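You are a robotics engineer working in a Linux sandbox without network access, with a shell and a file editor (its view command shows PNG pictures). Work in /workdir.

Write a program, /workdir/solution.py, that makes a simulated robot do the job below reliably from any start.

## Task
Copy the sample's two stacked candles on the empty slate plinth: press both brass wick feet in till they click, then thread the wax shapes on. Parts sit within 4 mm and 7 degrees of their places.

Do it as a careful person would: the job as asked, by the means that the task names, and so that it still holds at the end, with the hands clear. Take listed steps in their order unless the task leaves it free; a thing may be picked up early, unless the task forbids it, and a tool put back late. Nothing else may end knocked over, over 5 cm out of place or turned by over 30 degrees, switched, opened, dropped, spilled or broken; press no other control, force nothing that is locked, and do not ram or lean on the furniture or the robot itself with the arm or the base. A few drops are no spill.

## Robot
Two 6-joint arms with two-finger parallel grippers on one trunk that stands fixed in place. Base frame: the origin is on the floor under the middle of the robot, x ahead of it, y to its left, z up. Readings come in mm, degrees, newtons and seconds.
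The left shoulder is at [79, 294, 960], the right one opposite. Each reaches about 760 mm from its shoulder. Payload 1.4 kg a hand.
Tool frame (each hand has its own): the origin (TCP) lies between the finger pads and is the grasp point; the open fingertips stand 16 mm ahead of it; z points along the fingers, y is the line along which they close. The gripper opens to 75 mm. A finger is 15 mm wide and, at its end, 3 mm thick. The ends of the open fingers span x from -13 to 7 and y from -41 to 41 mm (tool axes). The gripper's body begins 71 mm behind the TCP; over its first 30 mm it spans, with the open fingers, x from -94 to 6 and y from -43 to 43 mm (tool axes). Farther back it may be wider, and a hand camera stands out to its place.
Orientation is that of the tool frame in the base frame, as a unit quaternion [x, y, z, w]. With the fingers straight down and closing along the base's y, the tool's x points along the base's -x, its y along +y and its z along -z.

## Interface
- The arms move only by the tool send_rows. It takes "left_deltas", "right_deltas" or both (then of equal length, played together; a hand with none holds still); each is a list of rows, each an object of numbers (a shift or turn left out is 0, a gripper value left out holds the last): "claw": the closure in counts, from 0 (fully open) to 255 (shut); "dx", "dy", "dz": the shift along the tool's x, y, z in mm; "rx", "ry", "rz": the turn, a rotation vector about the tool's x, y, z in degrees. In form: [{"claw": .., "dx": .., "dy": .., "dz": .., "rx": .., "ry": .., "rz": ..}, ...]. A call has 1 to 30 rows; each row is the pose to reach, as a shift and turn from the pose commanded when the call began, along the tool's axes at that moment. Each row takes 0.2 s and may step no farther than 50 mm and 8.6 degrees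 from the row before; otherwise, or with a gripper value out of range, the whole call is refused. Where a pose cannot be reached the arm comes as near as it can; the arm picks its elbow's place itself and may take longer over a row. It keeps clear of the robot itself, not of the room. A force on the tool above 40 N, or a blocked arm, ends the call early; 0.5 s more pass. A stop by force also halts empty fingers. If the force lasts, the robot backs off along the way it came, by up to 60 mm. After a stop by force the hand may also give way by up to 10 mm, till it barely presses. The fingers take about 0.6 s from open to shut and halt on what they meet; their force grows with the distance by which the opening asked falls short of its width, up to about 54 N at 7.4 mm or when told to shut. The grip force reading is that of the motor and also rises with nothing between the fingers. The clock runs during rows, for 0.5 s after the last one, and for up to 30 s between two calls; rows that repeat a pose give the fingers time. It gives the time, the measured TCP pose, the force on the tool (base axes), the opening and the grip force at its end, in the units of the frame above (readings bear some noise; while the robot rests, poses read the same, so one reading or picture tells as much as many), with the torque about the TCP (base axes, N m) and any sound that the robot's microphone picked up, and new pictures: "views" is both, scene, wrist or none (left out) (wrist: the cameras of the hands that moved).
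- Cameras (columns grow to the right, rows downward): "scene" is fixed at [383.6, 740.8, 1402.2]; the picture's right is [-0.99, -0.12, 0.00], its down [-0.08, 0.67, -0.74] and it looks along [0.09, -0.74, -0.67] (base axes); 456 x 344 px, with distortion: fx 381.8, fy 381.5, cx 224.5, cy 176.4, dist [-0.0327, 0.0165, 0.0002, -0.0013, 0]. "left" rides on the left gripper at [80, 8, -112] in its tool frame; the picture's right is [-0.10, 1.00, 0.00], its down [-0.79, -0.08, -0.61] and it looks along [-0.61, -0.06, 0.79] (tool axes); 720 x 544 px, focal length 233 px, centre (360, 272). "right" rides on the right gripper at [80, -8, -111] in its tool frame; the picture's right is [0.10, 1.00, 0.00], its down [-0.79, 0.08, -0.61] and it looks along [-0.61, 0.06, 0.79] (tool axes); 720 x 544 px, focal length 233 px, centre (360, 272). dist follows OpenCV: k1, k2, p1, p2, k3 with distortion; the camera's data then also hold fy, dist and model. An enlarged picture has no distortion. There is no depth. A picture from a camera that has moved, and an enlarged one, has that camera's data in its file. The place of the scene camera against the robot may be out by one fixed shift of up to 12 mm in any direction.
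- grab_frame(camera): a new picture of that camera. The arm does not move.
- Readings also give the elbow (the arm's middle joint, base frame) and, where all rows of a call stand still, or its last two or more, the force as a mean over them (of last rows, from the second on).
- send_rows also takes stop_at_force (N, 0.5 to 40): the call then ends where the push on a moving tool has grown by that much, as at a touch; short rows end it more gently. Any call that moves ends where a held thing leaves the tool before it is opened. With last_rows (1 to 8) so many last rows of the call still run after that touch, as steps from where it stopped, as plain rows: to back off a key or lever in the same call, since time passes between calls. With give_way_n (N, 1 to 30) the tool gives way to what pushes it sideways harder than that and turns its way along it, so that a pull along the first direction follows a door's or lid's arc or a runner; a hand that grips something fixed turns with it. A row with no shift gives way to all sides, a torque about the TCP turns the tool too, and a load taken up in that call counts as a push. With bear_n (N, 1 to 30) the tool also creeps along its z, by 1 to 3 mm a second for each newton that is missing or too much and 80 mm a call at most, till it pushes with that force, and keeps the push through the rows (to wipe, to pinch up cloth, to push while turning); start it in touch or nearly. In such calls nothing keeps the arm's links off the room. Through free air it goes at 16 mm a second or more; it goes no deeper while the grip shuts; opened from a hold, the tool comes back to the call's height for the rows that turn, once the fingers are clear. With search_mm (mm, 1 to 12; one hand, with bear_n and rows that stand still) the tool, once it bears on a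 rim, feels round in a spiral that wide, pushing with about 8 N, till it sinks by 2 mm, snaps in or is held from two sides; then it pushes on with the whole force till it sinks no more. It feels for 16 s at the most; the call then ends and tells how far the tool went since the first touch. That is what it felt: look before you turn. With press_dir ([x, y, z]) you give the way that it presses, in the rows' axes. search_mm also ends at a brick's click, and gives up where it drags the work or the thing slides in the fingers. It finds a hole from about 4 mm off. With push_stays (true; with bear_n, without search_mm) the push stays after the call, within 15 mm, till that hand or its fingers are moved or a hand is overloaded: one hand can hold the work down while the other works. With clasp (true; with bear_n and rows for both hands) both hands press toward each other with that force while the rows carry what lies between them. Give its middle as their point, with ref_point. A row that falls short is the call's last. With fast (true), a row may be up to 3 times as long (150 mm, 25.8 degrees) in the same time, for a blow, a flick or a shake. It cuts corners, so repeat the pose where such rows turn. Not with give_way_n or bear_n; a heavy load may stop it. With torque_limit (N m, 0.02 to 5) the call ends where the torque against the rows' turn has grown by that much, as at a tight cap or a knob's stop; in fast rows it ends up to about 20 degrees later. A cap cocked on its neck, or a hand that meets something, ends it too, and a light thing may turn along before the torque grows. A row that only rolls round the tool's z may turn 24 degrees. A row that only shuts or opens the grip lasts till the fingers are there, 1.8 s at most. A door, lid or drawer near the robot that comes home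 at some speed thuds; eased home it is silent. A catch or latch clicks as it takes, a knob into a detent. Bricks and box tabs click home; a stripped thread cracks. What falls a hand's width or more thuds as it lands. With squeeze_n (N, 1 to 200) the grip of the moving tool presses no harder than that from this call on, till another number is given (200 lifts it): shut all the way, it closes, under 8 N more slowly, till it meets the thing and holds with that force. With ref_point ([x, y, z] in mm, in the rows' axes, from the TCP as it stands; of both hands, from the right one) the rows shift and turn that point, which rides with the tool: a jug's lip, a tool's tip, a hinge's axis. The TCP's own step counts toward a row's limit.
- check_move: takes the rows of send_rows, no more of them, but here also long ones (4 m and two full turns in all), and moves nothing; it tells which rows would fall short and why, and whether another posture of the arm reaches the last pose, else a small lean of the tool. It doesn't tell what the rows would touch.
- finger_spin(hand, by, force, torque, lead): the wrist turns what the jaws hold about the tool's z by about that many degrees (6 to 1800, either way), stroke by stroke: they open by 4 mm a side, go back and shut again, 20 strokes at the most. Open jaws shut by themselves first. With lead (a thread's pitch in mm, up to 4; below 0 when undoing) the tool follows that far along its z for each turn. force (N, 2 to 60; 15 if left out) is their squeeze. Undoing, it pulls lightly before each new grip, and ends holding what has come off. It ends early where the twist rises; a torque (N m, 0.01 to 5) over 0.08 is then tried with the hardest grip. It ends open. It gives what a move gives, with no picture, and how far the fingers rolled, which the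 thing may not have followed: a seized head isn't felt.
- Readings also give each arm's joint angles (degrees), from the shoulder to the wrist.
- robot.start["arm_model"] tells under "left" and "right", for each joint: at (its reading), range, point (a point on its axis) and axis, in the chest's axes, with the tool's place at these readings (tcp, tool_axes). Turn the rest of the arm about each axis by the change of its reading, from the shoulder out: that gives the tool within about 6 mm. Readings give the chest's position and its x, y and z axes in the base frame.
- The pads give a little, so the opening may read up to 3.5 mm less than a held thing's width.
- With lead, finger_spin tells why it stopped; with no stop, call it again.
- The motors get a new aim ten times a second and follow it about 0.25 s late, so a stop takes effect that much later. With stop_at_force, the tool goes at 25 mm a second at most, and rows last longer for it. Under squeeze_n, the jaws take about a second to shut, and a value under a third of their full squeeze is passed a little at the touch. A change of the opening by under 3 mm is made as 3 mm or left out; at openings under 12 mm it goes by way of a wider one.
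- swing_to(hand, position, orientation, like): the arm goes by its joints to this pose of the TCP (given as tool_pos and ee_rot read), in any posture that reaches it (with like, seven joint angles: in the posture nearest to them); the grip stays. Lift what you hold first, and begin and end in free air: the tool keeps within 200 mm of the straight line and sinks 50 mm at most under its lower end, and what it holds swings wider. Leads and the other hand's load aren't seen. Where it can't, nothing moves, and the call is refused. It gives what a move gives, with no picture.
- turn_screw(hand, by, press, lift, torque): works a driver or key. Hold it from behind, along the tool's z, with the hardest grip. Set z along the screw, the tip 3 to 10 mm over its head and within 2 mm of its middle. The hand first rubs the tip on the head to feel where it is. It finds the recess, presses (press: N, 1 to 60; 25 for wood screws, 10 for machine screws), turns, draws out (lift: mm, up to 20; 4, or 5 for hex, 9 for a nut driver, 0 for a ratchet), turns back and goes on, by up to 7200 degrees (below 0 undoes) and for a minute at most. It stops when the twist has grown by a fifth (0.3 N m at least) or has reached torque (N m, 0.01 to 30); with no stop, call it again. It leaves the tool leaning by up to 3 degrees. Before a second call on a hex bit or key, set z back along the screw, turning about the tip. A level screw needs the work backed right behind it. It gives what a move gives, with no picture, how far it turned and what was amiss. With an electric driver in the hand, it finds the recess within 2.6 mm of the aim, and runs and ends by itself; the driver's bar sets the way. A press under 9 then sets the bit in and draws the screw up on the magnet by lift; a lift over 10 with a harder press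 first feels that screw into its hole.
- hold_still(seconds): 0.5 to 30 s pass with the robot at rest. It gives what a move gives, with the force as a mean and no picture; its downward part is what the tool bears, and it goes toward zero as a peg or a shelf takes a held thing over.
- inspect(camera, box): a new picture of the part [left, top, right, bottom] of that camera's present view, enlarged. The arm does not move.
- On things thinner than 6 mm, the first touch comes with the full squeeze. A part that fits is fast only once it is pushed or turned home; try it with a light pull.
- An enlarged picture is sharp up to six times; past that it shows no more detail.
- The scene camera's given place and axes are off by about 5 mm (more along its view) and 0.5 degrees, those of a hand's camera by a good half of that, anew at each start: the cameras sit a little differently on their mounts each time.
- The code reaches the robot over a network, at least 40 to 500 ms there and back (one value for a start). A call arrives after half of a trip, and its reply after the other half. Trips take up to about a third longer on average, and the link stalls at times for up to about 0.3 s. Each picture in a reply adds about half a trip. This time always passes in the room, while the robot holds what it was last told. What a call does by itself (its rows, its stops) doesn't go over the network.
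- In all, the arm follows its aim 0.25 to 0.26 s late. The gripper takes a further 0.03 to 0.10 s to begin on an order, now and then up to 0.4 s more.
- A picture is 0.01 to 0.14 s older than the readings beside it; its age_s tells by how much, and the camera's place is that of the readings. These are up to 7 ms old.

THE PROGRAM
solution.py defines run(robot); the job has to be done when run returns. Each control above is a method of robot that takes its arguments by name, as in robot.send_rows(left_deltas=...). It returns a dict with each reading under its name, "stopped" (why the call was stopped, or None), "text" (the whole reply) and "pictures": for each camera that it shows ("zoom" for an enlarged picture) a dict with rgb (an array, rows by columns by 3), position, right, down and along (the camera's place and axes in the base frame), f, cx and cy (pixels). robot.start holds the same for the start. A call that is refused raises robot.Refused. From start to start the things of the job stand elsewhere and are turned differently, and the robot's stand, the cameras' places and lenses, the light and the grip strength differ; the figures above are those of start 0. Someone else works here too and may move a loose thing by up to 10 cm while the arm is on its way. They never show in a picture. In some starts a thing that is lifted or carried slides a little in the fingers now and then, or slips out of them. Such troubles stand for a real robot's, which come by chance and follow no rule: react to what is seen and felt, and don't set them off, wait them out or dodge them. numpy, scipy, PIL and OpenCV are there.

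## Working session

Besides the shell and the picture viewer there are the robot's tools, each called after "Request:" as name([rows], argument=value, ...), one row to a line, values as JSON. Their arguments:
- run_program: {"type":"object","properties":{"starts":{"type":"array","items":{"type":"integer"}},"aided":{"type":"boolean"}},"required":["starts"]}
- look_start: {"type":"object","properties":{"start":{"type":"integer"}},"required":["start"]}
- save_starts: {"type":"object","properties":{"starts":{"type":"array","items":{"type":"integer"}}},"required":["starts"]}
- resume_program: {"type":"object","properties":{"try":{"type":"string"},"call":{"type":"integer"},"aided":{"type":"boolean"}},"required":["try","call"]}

Start 0 reads:
t: 0.0
left_tool_pos: [347.4, 186.2, 960.6]
left_ee_rot: [-0.001, 1.0, -0.001, -0.003]
left_ft_force: [-0.2, 0.0, 0.1]
left_moment: [0.01, -0.02, 0.02]
left_gripper_width: 74.9
left_gripper_force: 0.1
left_joint angles: [18.8, 17.5, 0.0, 88.8, 73.9, 89.8, 18.9]
left_elbow: [153.9, 268.1, 1212.0]
right_tool_pos: [278.6, -440.0, 959.4]
right_ee_rot: [0.0, 1.0, -0.003, -0.002]
right_ft_force: [0.3, -0.2, -0.1]
right_moment: [-0.02, -0.03, -0.01]
right_gripper_width: 74.9
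right_gripper_force: 0.1
right_joint angles: [-27.9, 5.7, 0.0, 103.3, 70.9, 90.4, -27.8]
right_elbow: [101.0, -322.0, 1223.2]
chest position: [0.0, -0.0, 960.0]
chest axes: [[1.0, 0.0, 0.0], [0.0, 1.0, 0.0], [0.0, 0.0, 1.0]]
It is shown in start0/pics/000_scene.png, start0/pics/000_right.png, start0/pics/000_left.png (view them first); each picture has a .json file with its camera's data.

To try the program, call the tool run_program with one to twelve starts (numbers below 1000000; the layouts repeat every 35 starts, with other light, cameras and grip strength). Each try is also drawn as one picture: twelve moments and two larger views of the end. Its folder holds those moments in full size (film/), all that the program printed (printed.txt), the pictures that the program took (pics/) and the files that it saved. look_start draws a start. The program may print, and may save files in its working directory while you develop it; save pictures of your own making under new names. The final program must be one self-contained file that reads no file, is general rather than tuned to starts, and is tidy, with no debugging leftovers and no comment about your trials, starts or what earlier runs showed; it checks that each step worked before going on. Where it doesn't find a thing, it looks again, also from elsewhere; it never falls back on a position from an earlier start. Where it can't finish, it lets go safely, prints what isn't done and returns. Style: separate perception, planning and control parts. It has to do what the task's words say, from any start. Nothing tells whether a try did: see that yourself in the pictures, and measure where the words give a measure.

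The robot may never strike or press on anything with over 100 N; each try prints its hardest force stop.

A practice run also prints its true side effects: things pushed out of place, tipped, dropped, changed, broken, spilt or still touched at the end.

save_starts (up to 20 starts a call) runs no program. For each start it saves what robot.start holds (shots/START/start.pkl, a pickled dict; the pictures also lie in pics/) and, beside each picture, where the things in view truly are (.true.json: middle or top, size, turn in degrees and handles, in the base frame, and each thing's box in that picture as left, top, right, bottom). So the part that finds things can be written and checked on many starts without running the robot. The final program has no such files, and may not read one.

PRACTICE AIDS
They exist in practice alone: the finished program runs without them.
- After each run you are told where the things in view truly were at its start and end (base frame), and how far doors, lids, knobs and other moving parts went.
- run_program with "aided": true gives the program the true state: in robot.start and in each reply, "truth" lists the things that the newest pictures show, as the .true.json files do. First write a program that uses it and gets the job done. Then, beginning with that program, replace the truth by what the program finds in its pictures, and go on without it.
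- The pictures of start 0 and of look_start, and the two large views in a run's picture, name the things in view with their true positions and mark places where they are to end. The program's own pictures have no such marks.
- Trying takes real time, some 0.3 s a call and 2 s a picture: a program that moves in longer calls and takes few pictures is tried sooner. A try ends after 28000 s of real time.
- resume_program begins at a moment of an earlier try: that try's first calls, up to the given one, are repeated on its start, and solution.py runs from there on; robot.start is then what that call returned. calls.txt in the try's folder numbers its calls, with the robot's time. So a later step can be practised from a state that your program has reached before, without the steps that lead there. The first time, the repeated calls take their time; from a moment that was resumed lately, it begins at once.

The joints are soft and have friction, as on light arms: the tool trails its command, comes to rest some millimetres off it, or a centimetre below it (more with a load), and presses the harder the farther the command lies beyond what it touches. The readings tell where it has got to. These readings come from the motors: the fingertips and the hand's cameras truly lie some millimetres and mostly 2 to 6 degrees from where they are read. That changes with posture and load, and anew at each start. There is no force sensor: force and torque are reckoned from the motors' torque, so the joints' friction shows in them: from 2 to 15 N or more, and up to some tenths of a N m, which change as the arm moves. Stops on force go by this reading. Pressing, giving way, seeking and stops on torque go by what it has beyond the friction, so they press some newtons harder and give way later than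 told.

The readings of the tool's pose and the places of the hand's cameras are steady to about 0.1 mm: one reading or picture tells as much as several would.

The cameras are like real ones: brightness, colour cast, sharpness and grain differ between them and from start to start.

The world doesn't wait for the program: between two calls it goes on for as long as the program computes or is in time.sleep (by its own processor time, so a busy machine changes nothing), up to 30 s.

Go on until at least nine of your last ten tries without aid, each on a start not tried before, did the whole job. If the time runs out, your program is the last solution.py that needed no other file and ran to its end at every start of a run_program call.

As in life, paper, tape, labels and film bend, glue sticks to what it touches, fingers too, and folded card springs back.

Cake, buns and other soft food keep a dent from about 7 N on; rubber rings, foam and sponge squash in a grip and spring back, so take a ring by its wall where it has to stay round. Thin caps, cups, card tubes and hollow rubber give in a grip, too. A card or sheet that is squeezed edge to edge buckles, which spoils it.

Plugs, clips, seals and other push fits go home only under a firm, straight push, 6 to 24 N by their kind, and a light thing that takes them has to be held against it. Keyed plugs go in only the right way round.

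```bash
cd /workdir && ls -laR . | head -50 && cat start0/pics/*.json; nproc; free -g; python3 -c "import cv2, numpy, scipy; print(cv2.__version__, numpy.__version__, scipy.__version__)"
```

```text
.:
total 16
drwxr-xr-x  4 agent agent 4096 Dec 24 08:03 .
drwxr-xr-x 22 root  root  4096 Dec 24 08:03 ..
drwxr-xr-x  2 agent agent 4096 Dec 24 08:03 pics
drwxr-xr-x  3 agent agent 4096 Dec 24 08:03 start0

./pics:
total 8
drwxr-xr-x 2 agent agent 4096 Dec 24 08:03 .
drwxr-xr-x 4 agent agent 4096 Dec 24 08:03 ..

./start0:
total 12
drwxr-xr-x 3 agent agent 4096 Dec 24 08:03 .
drwxr-xr-x 4 agent agent 4096 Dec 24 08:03 ..
drwxr-xr-x 2 agent agent 4096 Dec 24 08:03 pics

./start0/pics:
total 1200
drwxr-xr-x 2 agent agent   4096 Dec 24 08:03 .
drwxr-xr-x 3 agent agent   4096 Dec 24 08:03 ..
-rw-r--r-- 1 agent agent    196 Jan  1  1970 000_left.json
-rw-r--r-- 1 agent agent 504488 Jan  1  1970 000_left.png
-rw-r--r-- 1 agent agent    198 Jan  1  1970 000_right.json
-rw-r--r-- 1 agent agent 458337 Jan  1  1970 000_right.png
-rw-r--r-- 1 agent agent    275 Jan  1  1970 000_scene.json
-rw-r--r-- 1 agent agent 240761 Jan  1  1970 000_scene.png
{"position": [267.3, 195.0, 1073.8], "right": [0.0966, 0.9954, -0.001], "down": [0.7889, -0.076, 0.6097], "along": [0.6068, -0.0597, -0.7926], "f": 233.0, "cx": 360.0, "cy": 272.0, "age_s": 0.032}{"position": [197.9, -446.6, 1071.9], "right": [-0.0962, 0.9954, -0.0061], "down": [0.7881, 0.0799, 0.6104], "along": [0.6081, 0.0539, -0.7921], "f": 233.0, "cx": 360.0, "cy": 272.0, "age_s": 0.025}{"position": [383.6, 740.8, 1402.2], "right": [-0.9927, -0.1207, 0.0], "down": [-0.081, 0.6658, -0.7417], "along": [0.0895, -0.7363, -0.6707], "f": 381.8, "cx": 224.5, "cy": 176.4, "fy": 381.5, "dist": [-0.0327, 0.0165, 0.0002, -0.0013, 0], "model": "radial",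 "age_s": 0.071}2
               total        used        free      shared  buff/cache   available
Mem:               3           0           3           0           0           3
Swap:              0           0           0
4.12.0 2.3.5 1.16.1
```

View /workdir/start0/pics/000_scene.png

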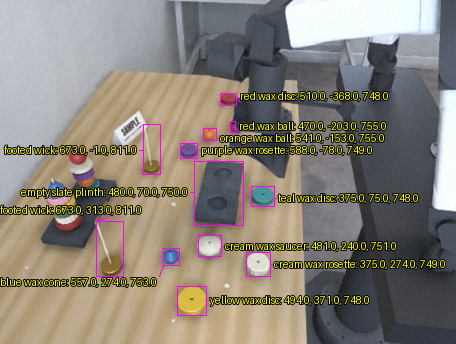

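View /workdir/start0/pics/000_right.png

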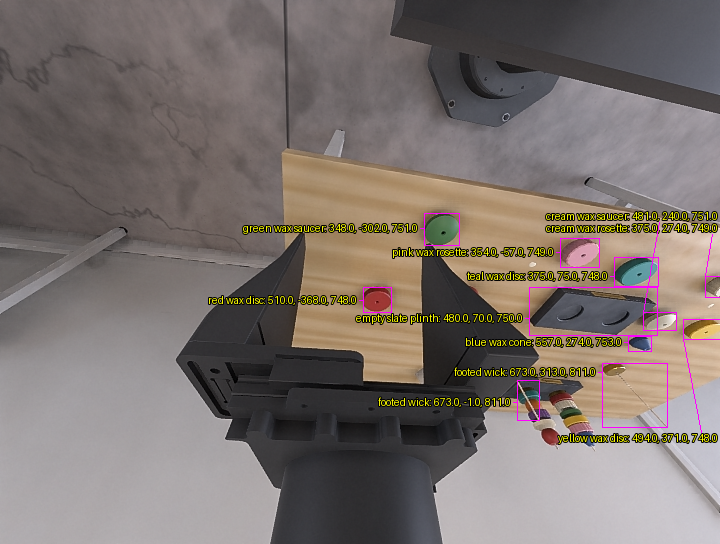

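View /workdir/start0/pics/000_left.png

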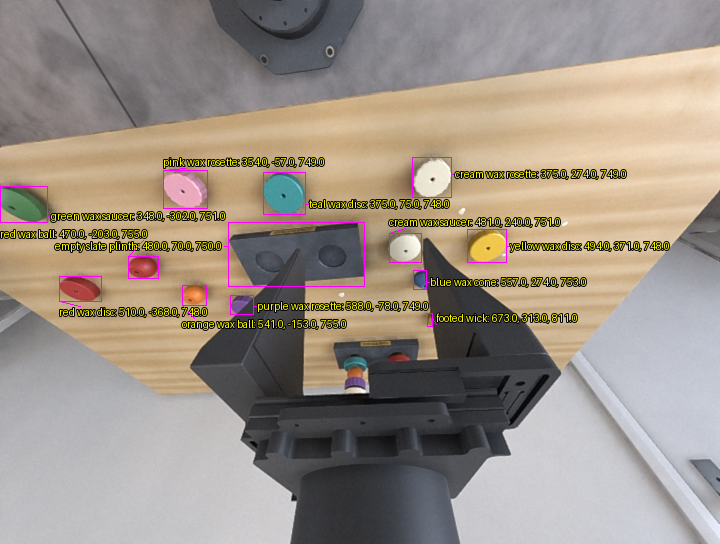

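Request:
save_starts(starts=[0,1,2,3,4,5,6,7,8,9,10,11,12,13,14,15,16,17,18,19])

```text
shots/0: start.pkl, pics/000_scene.true.json, pics/000_right.true.json, pics/000_left.true.json
shots/1: start.pkl, pics/000_scene.true.json, pics/000_right.true.json, pics/000_left.true.json
shots/2: start.pkl, pics/000_scene.true.json, pics/000_right.true.json, pics/000_left.true.json
shots/3: start.pkl, pics/000_scene.true.json, pics/000_right.true.json, pics/000_left.true.json
shots/4: start.pkl, pics/000_scene.true.json, pics/000_right.true.json, pics/000_left.true.json
shots/5: start.pkl, pics/000_scene.true.json, pics/000_right.true.json, pics/000_left.true.json
shots/6: start.pkl, pics/000_scene.true.json, pics/000_right.true.json, pics/000_left.true.json
shots/7: start.pkl, pics/000_scene.true.json, pics/000_right.true.json, pics/000_left.true.json
shots/8: start.pkl, pics/000_scene.true.json, pics/000_right.true.json, pics/000_left.true.json
shots/9: start.pkl, pics/000_scene.true.json, pics/000_right.true.json, pics/000_left.true.json
shots/10: start.pkl, pics/000_scene.true.json, pics/000_right.true.json, pics/000_left.true.json
shots/11: start.pkl, pics/000_scene.true.json, pics/000_right.true.json, pics/000_left.true.json
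shots/12: start.pkl, pics/000_scene.true.json, pics/000_right.true.json, pics/000_left.true.json
shots/13: start.pkl, pics/000_scene.true.json, pics/000_right.true.json, pics/000_left.true.json
shots/14: start.pkl, pics/000_scene.true.json, pics/000_right.true.json, pics/000_left.true.json
shots/15: start.pkl, pics/000_scene.true.json, pics/000_right.true.json, pics/000_left.true.json
shots/16: start.pkl, pics/000_scene.true.json, pics/000_right.true.json, pics/000_left.true.json
shots/17: start.pkl, pics/000_scene.true.json, pics/000_right.true.json, pics/000_left.true.json
shots/18: start.pkl, pics/000_scene.true.json, pics/000_right.true.json, pics/000_left.true.json
shots/19: start.pkl, pics/000_scene.true.json, pics/000_right.true.json, pics/000_left.true.json
```

Request:
look_start(start=1)

```text
t: 0.0
left_tool_pos: [283.2, 272.5, 961.4]
left_ee_rot: [0.0, 1.0, -0.001, -0.007]
left_ft_force: [0.5, -0.1, -0.9]
left_moment: [-0.01, 0.02, 0.03]
left_gripper_width: 74.9
left_gripper_force: 0.1
left_joint angles: [5.8, 0.1, 0.0, 108.8, 71.8, 89.8, 5.8]
left_elbow: [80.9, 297.9, 1224.0]
right_tool_pos: [306.7, -379.8, 989.6]
right_ee_rot: [0.0, 1.0, -0.004, -0.003]
right_ft_force: [-0.3, -1.0, 0.2]
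right_moment: [-0.01, 0.02, -0.03]
right_gripper_width: 74.9
right_gripper_force: 0.0
right_joint angles: [-15.1, 6.5, 0.0, 95.5, 78.1, 90.5, -15.1]
right_elbow: [108.0, -313.1, 1222.0]
chest position: [-0.1, 0.1, 960.0]
chest axes: [[1.0, 0.0, 0.0], [0.0, 1.0, 0.0], [0.0, 0.0, 1.0]]
pictures: runs/002_start1/pics/000_scene.png, runs/002_start1/pics/000_right.png, runs/002_start1/pics/000_left.png
```

```bash
cd /workdir && ls shots/0 shots/0/pics; for f in shots/0/pics/*.true.json; do echo $f; cat $f; echo; done; python3 -c "
import pickle
d=pickle.load(open('shots/0/start.pkl','rb'))
for k,v in d.items():
    if k=='pictures':
        for c,p in v.items(): print(c,{a:(b if a!='rgb' else b.shape) for a,b in p.items()})
    else: print(k,repr(v))
"
```

```text
shots/0:
pics
start.pkl

shots/0/pics:
000_left.json
000_left.png
000_left.true.json
000_right.json
000_right.png
000_right.true.json
000_scene.json
000_scene.png
000_scene.true.json
shots/0/pics/000_left.true.json
{"time_s": 0.0, "things": [{"name": "empty slate plinth", "centre": [480.0, 70.0, 750.0], "size": [200.0, 96.0, 20.0], "yaw": -90.0, "tilt": 0, "foot_top_z": [740.0, 760.0], "box": [228, 222, 364, 286]}, {"name": "red wax disc", "centre": [510.0, -368.0, 748.0], "size": [54.0, 54.0, 16.0], "yaw": -58.0, "tilt": 0, "foot_top_z": [740.0, 756.0], "box": [59, 276, 101, 301]}, {"name": "cream wax rosette", "centre": [375.0, 274.0, 749.0], "size": [47.0, 47.0, 18.0], "yaw": -124.0, "tilt": 0, "foot_top_z": [740.0, 758.0], "box": [412, 157, 451, 197]}, {"name": "green wax saucer", "centre": [348.0, -302.0, 751.0], "size": [50.0, 50.0, 22.0], "yaw": 148.0, "tilt": 0, "foot_top_z": [740.0, 762.0], "box": [0, 186, 47, 222]}, {"name": "yellow wax disc", "centre": [494.0, 371.0, 748.0], "size": [54.0, 54.0, 16.0],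 "yaw": 165.0, "tilt": 0, "foot_top_z": [740.0, 756.0], "box": [467, 229, 506, 262]}, {"name": "pink wax rosette", "centre": [354.0, -57.0, 749.0], "size": [47.0, 47.0, 18.0], "yaw": -65.0, "tilt": 0, "foot_top_z": [740.0, 758.0], "box": [163, 170, 207, 208]}, {"name": "blue wax cone", "centre": [557.0, 274.0, 753.0], "size": [34.0, 34.0, 26.0], "yaw": 159.0, "tilt": 0, "foot_top_z": [740.0, 766.0], "box": [413, 270, 426, 289]}, {"name": "teal wax disc", "centre": [375.0, 75.0, 748.0], "size": [54.0, 54.0, 16.0], "yaw": 88.0, "tilt": 0, "foot_top_z": [740.0, 756.0], "box": [263, 172, 305, 214]}, {"name": "orange wax ball", "centre": [541.0, -153.0, 755.0], "size": [38.0, 38.0, 30.0], "yaw": -56.0, "tilt": 0, "foot_top_z": [740.0, 770.0], "box": [182, 285, 206, 305]}, {"name": "purple wax rosette", "centre": [588.0, -78.0, 749.0], "size": [47.0, 47.0, 18.0], "yaw": -62.0, "tilt": 0, "foot_top_z": [740.0, 758.0], "box": [230, 295, 253, 314]}, {"name": "cream wax saucer", "centre": [481.0, 240.0, 751.0], "size": [50.0, 50.0, 22.0], "yaw": -34.0, "tilt": 0, "foot_top_z": [740.0, 762.0], "box": [389, 233, 421, 262]}, {"name": "red wax ball", "centre": [470.0, -203.0, 755.0], "size": [38.0, 38.0, 30.0], "yaw": 51.0, "tilt": 0, "foot_top_z": [740.0, 770.0], "box": [128, 256, 158, 278]}, {"name": "footed wick", "centre": [673.0, 313.0, 811.0], "size": [44.0, 44.0, 142.0], "yaw": 148.0, "tilt": 0, "foot_top_z": [740.0, 882.0], "box": [427, 313, 432, 326]}, {"name": "footed wick", "centre": [673.0, -1.0, 811.0], "size": [44.0, 44.0, 142.0], "yaw": -89.0, "tilt": 0, "foot_top_z": [740.0, 882.0]}]}
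shots/0/pics/000_right.true.json
{"time_s": 0.0, "things": [{"name": "empty slate plinth", "centre": [480.0, 70.0, 750.0], "size": [200.0, 96.0, 20.0], "yaw": -90.0, "tilt": 0, "foot_top_z": [740.0, 760.0], "box": [529, 287, 657, 335]}, {"name": "red wax disc", "centre": [510.0, -368.0, 748.0], "size": [54.0, 54.0, 16.0], "yaw": -58.0, "tilt": 0, "foot_top_z": [740.0, 756.0], "box": [363, 287, 391, 312]}, {"name": "cream wax rosette", "centre": [375.0, 274.0, 749.0], "size": [47.0, 47.0, 18.0], "yaw": -124.0, "tilt": 0, "foot_top_z": [740.0, 758.0], "box": [705, 276, 720, 297]}, {"name": "green wax saucer", "centre": [348.0, -302.0, 751.0], "size": [50.0, 50.0, 22.0], "yaw": 148.0, "tilt": 0, "foot_top_z": [740.0, 762.0], "box": [424, 213, 459, 245]}, {"name": "yellow wax disc", "centre": [494.0, 371.0, 748.0], "size": [54.0, 54.0, 16.0], "yaw": 165.0, "tilt": 0, "foot_top_z": [740.0, 756.0], "box": [683, 319, 720, 339]}, {"name": "pink wax rosette", "centre": [354.0, -57.0, 749.0], "size": [47.0, 47.0, 18.0], "yaw": -65.0, "tilt": 0, "foot_top_z": [740.0, 758.0], "box": [560, 238, 599, 267]}, {"name": "blue wax cone", "centre": [557.0, 274.0, 753.0], "size": [34.0, 34.0, 26.0], "yaw": 159.0, "tilt": 0, "foot_top_z": [740.0, 766.0], "box": [628, 336, 651, 351]}, {"name": "teal wax disc", "centre": [375.0, 75.0, 748.0], "size": [54.0, 54.0, 16.0], "yaw": 88.0, "tilt": 0, "foot_top_z": [740.0, 756.0], "box": [614, 257, 658, 286]}, {"name": "orange wax ball", "centre": [541.0, -153.0, 755.0], "size": [38.0, 38.0, 30.0], "yaw": -56.0, "tilt": 0, "foot_top_z": [740.0, 770.0]}, {"name": "purple wax rosette", "centre": [588.0, -78.0, 749.0], "size": [47.0, 47.0, 18.0], "yaw": -62.0, "tilt": 0, "foot_top_z": [740.0, 758.0]}, {"name": "cream wax saucer", "centre": [481.0, 240.0,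 751.0], "size": [50.0, 50.0, 22.0], "yaw": -34.0, "tilt": 0, "foot_top_z": [740.0, 762.0], "box": [643, 312, 676, 330]}, {"name": "red wax ball", "centre": [470.0, -203.0, 755.0], "size": [38.0, 38.0, 30.0], "yaw": 51.0, "tilt": 0, "foot_top_z": [740.0, 770.0]}, {"name": "footed wick", "centre": [673.0, 313.0, 811.0], "size": [44.0, 44.0, 142.0], "yaw": 148.0, "tilt": 0, "foot_top_z": [740.0, 882.0], "box": [602, 363, 667, 427]}, {"name": "footed wick", "centre": [673.0, -1.0, 811.0], "size": [44.0, 44.0, 142.0], "yaw": -89.0, "tilt": 0, "foot_top_z": [740.0, 882.0], "box": [517, 380, 539, 420]}]}
shots/0/pics/000_scene.true.json
{"time_s": 0.0, "things": [{"name": "empty slate plinth", "centre": [480.0, 70.0, 750.0], "size": [200.0, 96.0, 20.0], "yaw": -90.0, "tilt": 0, "foot_top_z": [740.0, 760.0], "box": [194, 161, 243, 225]}, {"name": "red wax disc", "centre": [510.0, -368.0, 748.0], "size": [54.0, 54.0, 16.0], "yaw": -58.0, "tilt": 0, "foot_top_z": [740.0, 756.0], "box": [220, 93, 236, 105]}, {"name": "cream wax rosette", "centre": [375.0, 274.0, 749.0], "size": [47.0, 47.0, 18.0], "yaw": -124.0, "tilt": 0, "foot_top_z": [740.0, 758.0], "box": [246, 252, 270, 276]}, {"name": "green wax saucer", "centre": [348.0, -302.0, 751.0], "size": [50.0, 50.0, 22.0], "yaw": 148.0, "tilt": 0, "foot_top_z": [740.0, 762.0]}, {"name": "yellow wax disc", "centre": [494.0, 371.0, 748.0], "size": [54.0, 54.0, 16.0], "yaw": 165.0, "tilt": 0, "foot_top_z": [740.0, 756.0], "box": [177, 286, 206, 315]}, {"name": "pink wax rosette", "centre": [354.0, -57.0, 749.0], "size": [47.0, 47.0, 18.0], "yaw": -65.0, "tilt": 0, "foot_top_z": [740.0, 758.0]}, {"name": "blue wax cone", "centre": [557.0, 274.0, 753.0], "size": [34.0, 34.0, 26.0], "yaw": 159.0, "tilt": 0, "foot_top_z": [740.0, 766.0], "box":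 [163, 248, 179, 265]}, {"name": "teal wax disc", "centre": [375.0, 75.0, 748.0], "size": [54.0, 54.0, 16.0], "yaw": 88.0, "tilt": 0, "foot_top_z": [740.0, 756.0], "box": [251, 186, 274, 206]}, {"name": "orange wax ball", "centre": [541.0, -153.0, 755.0], "size": [38.0, 38.0, 30.0], "yaw": -56.0, "tilt": 0, "foot_top_z": [740.0, 770.0], "box": [203, 128, 216, 140]}, {"name": "purple wax rosette", "centre": [588.0, -78.0, 749.0], "size": [47.0, 47.0, 18.0], "yaw": -62.0, "tilt": 0, "foot_top_z": [740.0, 758.0], "box": [180, 143, 197, 158]}, {"name": "cream wax saucer", "centre": [481.0, 240.0, 751.0], "size": [50.0, 50.0, 22.0], "yaw": -34.0, "tilt": 0, "foot_top_z": [740.0, 762.0], "box": [198, 235, 221, 256]}, {"name": "red wax ball", "centre": [470.0, -203.0, 755.0], "size": [38.0, 38.0, 30.0], "yaw": 51.0, "tilt": 0, "foot_top_z": [740.0, 770.0], "box": [230, 121, 235, 132]}, {"name": "footed wick", "centre": [673.0, 313.0, 811.0], "size": [44.0, 44.0, 142.0], "yaw": 148.0, "tilt": 0, "foot_top_z": [740.0, 882.0], "box": [96, 221, 123, 276]}, {"name": "footed wick", "centre": [673.0, -1.0, 811.0], "size": [44.0, 44.0, 142.0], "yaw": -89.0, "tilt": 0, "foot_top_z": [740.0, 882.0], "box": [143, 124, 160, 174]}]}
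stopped None
text 't: 0.0\nleft_tool_pos: [347.4, 186.2, 960.6]\nleft_ee_rot: [-0.001, 1.0, -0.001, -0.003]\nleft_ft_force: [-0.2, 0.0, 0.1]\nleft_moment: [0.01, -0.02, 0.02]\nleft_gripper_width: 74.9\nleft_gripper_force: 0.1\nleft_joint angles: [18.8, 17.5, 0.0, 88.8, 73.9, 89.8, 18.9]\nleft_elbow: [153.9, 268.1, 1212.0]\nright_tool_pos: [278.6, -440.0, 959.4]\nright_ee_rot: [0.0, 1.0, -0.003, -0.002]\nright_ft_force: [0.3, -0.2, -0.1]\nright_moment: [-0.02, -0.03, -0.01]\nright_gripper_width: 74.9\nright_gripper_force: 0.1\nright_joint angles: [-27.9, 5.7, 0.0, 103.3, 70.9, 90.4, -27.8]\nright_elbow: [101.0, -322.0, 1223.2]\nchest position: [0.0, -0.0, 960.0]\nchest axes: [[1.0, 0.0, 0.0], [0.0, 1.0, 0.0], [0.0, 0.0, 1.0]]'
t 0.0
left_tool_pos [347.4, 186.2, 960.6]
left_ee_rot [-0.001, 1.0, -0.001, -0.003]
left_ft_force [-0.2, 0.0, 0.1]
left_moment [0.01, -0.02, 0.02]
left_gripper_width 74.9
left_gripper_force 0.1
left_joint angles [18.8, 17.5, 0.0, 88.8, 73.9, 89.8, 18.9]
left_elbow [153.9, 268.1, 1212.0]
right_tool_pos [278.6, -440.0, 959.4]
right_ee_rot [0.0, 1.0, -0.003, -0.002]
right_ft_force [0.3, -0.2, -0.1]
right_moment [-0.02, -0.03, -0.01]
right_gripper_width 74.9
right_gripper_force 0.1
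right_joint angles [-27.9, 5.7, 0.0, 103.3, 70.9, 90.4, -27.8]
right_elbow [101.0, -322.0, 1223.2]
chest position [0.0, -0.0, 960.0]
chest axes [[1.0, 0.0, 0.0], [0.0, 1.0, 0.0], [0.0, 0.0, 1.0]]
scene {'position': array([ 383.6,  740.8, 1402.2]), 'right': array([-0.9927, -0.1207,  0.    ]), 'down': array([-0.081 ,  0.6658, -0.7417]), 'along': array([ 0.0895, -0.7363, -0.6707]), 'f': 381.8, 'cx': 224.5, 'cy': 176.4, 'fy': 381.5, 'dist': array([-0.0327,  0.0165,  0.0002, -0.0013,  0.    ]), 'model': 'radial', 'age_s': 0.071, 'rgb': (344, 456, 3)}
right {'position': array([ 197.9, -446.6, 1071.9]), 'right': array([-0.0962,  0.9954, -0.0061]), 'down': array([0.7881, 0.0799, 0.6104]), 'along': array([ 0.6081,  0.0539, -0.7921]), 'f': 233.0, 'cx': 360.0, 'cy': 272.0, 'age_s': 0.025, 'rgb': (544, 720, 3)}
left {'position': array([ 267.3,  195. , 1073.8]), 'right': array([ 0.0966,  0.9954, -0.001 ]), 'down': array([ 0.7889, -0.076 ,  0.6097]), 'along': array([ 0.6068, -0.0597, -0.7926]), 'f': 233.0, 'cx': 360.0, 'cy': 272.0, 'age_s': 0.032, 'rgb': (544, 720, 3)}
arm_model {'left': {'at': [18.85, 17.5, 0.0, 88.77, 73.95, 89.82, 18.92], 'range': [[-148.0, 173.0], [-88.0, 118.0], [0.0, 0.0], [2.0, 175.0], [-88.0, 88.0], [2.0, 178.0], [-118.0, 118.0]], 'point': [[60.0, 300.0, -40.9], [78.9, 293.5, 0.0], [78.9, 293.5, 0.0], [154.0, 267.9, 251.8], [392.5, 186.5, 240.7], [429.7, 173.8, 166.6], [392.1, 186.5, 131.4]], 'axis': [[0.0, 0.0, -1.0], [0.323, 0.9464, 0.0], [0.0, 0.0, 0.0], [0.323, 0.9464, 0.0], [0.323, 0.9464, 0.0], [0.9464, -0.323, -0.0038], [0.0046, 0.0017, 1.0]], 'slides': [False, False, False, False, False, False, False], 'tcp': [347.5, 186.2, 0.6], 'tool_axes': [[-1.0, -0.0012, 0.0046], [-0.0012, 1.0, -0.0017], [-0.0046, -0.0017, -1.0]]}, 'right': {'at': [-27.86, 5.7, 0.0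, 103.33, 70.94, 90.44, -27.81], 'range': [[-148.0, 173.0], [-88.0, 118.0], [0.0, 0.0], [2.0, 175.0], [-88.0, 88.0], [2.0, 178.0], [-118.0, 118.0]], 'point': [[60.0, -300.0, -40.9], [77.7, -309.3, 0.0], [77.7, -309.3, 0.0], [100.9, -321.6, 262.7], [322.9, -439.0, 239.5], [357.9, -457.5, 165.6], [322.8, -439.3, 130.2]], 'axis': [[0.0, 0.0, 1.0], [0.4673, 0.8841, 0.0], [0.0, 0.0, 0.0], [0.4673, 0.8841, 0.0], [0.4673, 0.8841, 0.0], [-0.8841, 0.4673, -0.0006], [-0.0031, -0.0071, -1.0]], 'slides': [False, False, False, False, False, False, False], 'tcp': [278.4, -440.1, -0.6], 'tool_axes': [[-1.0, 0.0009, 0.0031], [0.0008, 1.0, -0.0071], [-0.0031, -0.0071, -1.0]]}}
```

View /workdir/runs/002_start1/pics/000_scene.png

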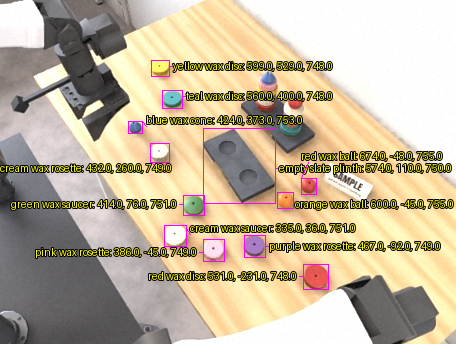

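Request:
save_starts(starts=[20,21,22,23,24,25,26,27,28,29,30,31,32,33,34])

```text
shots/20: start.pkl, pics/000_scene.true.json, pics/000_right.true.json, pics/000_left.true.json
shots/21: start.pkl, pics/000_scene.true.json, pics/000_right.true.json, pics/000_left.true.json
shots/22: start.pkl, pics/000_scene.true.json, pics/000_right.true.json, pics/000_left.true.json
shots/23: start.pkl, pics/000_scene.true.json, pics/000_right.true.json, pics/000_left.true.json
shots/24: start.pkl, pics/000_scene.true.json, pics/000_right.true.json, pics/000_left.true.json
shots/25: start.pkl, pics/000_scene.true.json, pics/000_right.true.json, pics/000_left.true.json
shots/26: start.pkl, pics/000_scene.true.json, pics/000_right.true.json, pics/000_left.true.json
shots/27: start.pkl, pics/000_scene.true.json, pics/000_right.true.json, pics/000_left.true.json
shots/28: start.pkl, pics/000_scene.true.json, pics/000_right.true.json, pics/000_left.true.json
shots/29: start.pkl, pics/000_scene.true.json, pics/000_right.true.json, pics/000_left.true.json
shots/30: start.pkl, pics/000_scene.true.json, pics/000_right.true.json, pics/000_left.true.json
shots/31: start.pkl, pics/000_scene.true.json, pics/000_right.true.json, pics/000_left.true.json
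shots/32: start.pkl, pics/000_scene.true.json, pics/000_right.true.json, pics/000_left.true.json
shots/33: start.pkl, pics/000_scene.true.json, pics/000_right.true.json, pics/000_left.true.json
shots/34: start.pkl, pics/000_scene.true.json, pics/000_right.true.json, pics/000_left.true.json
```

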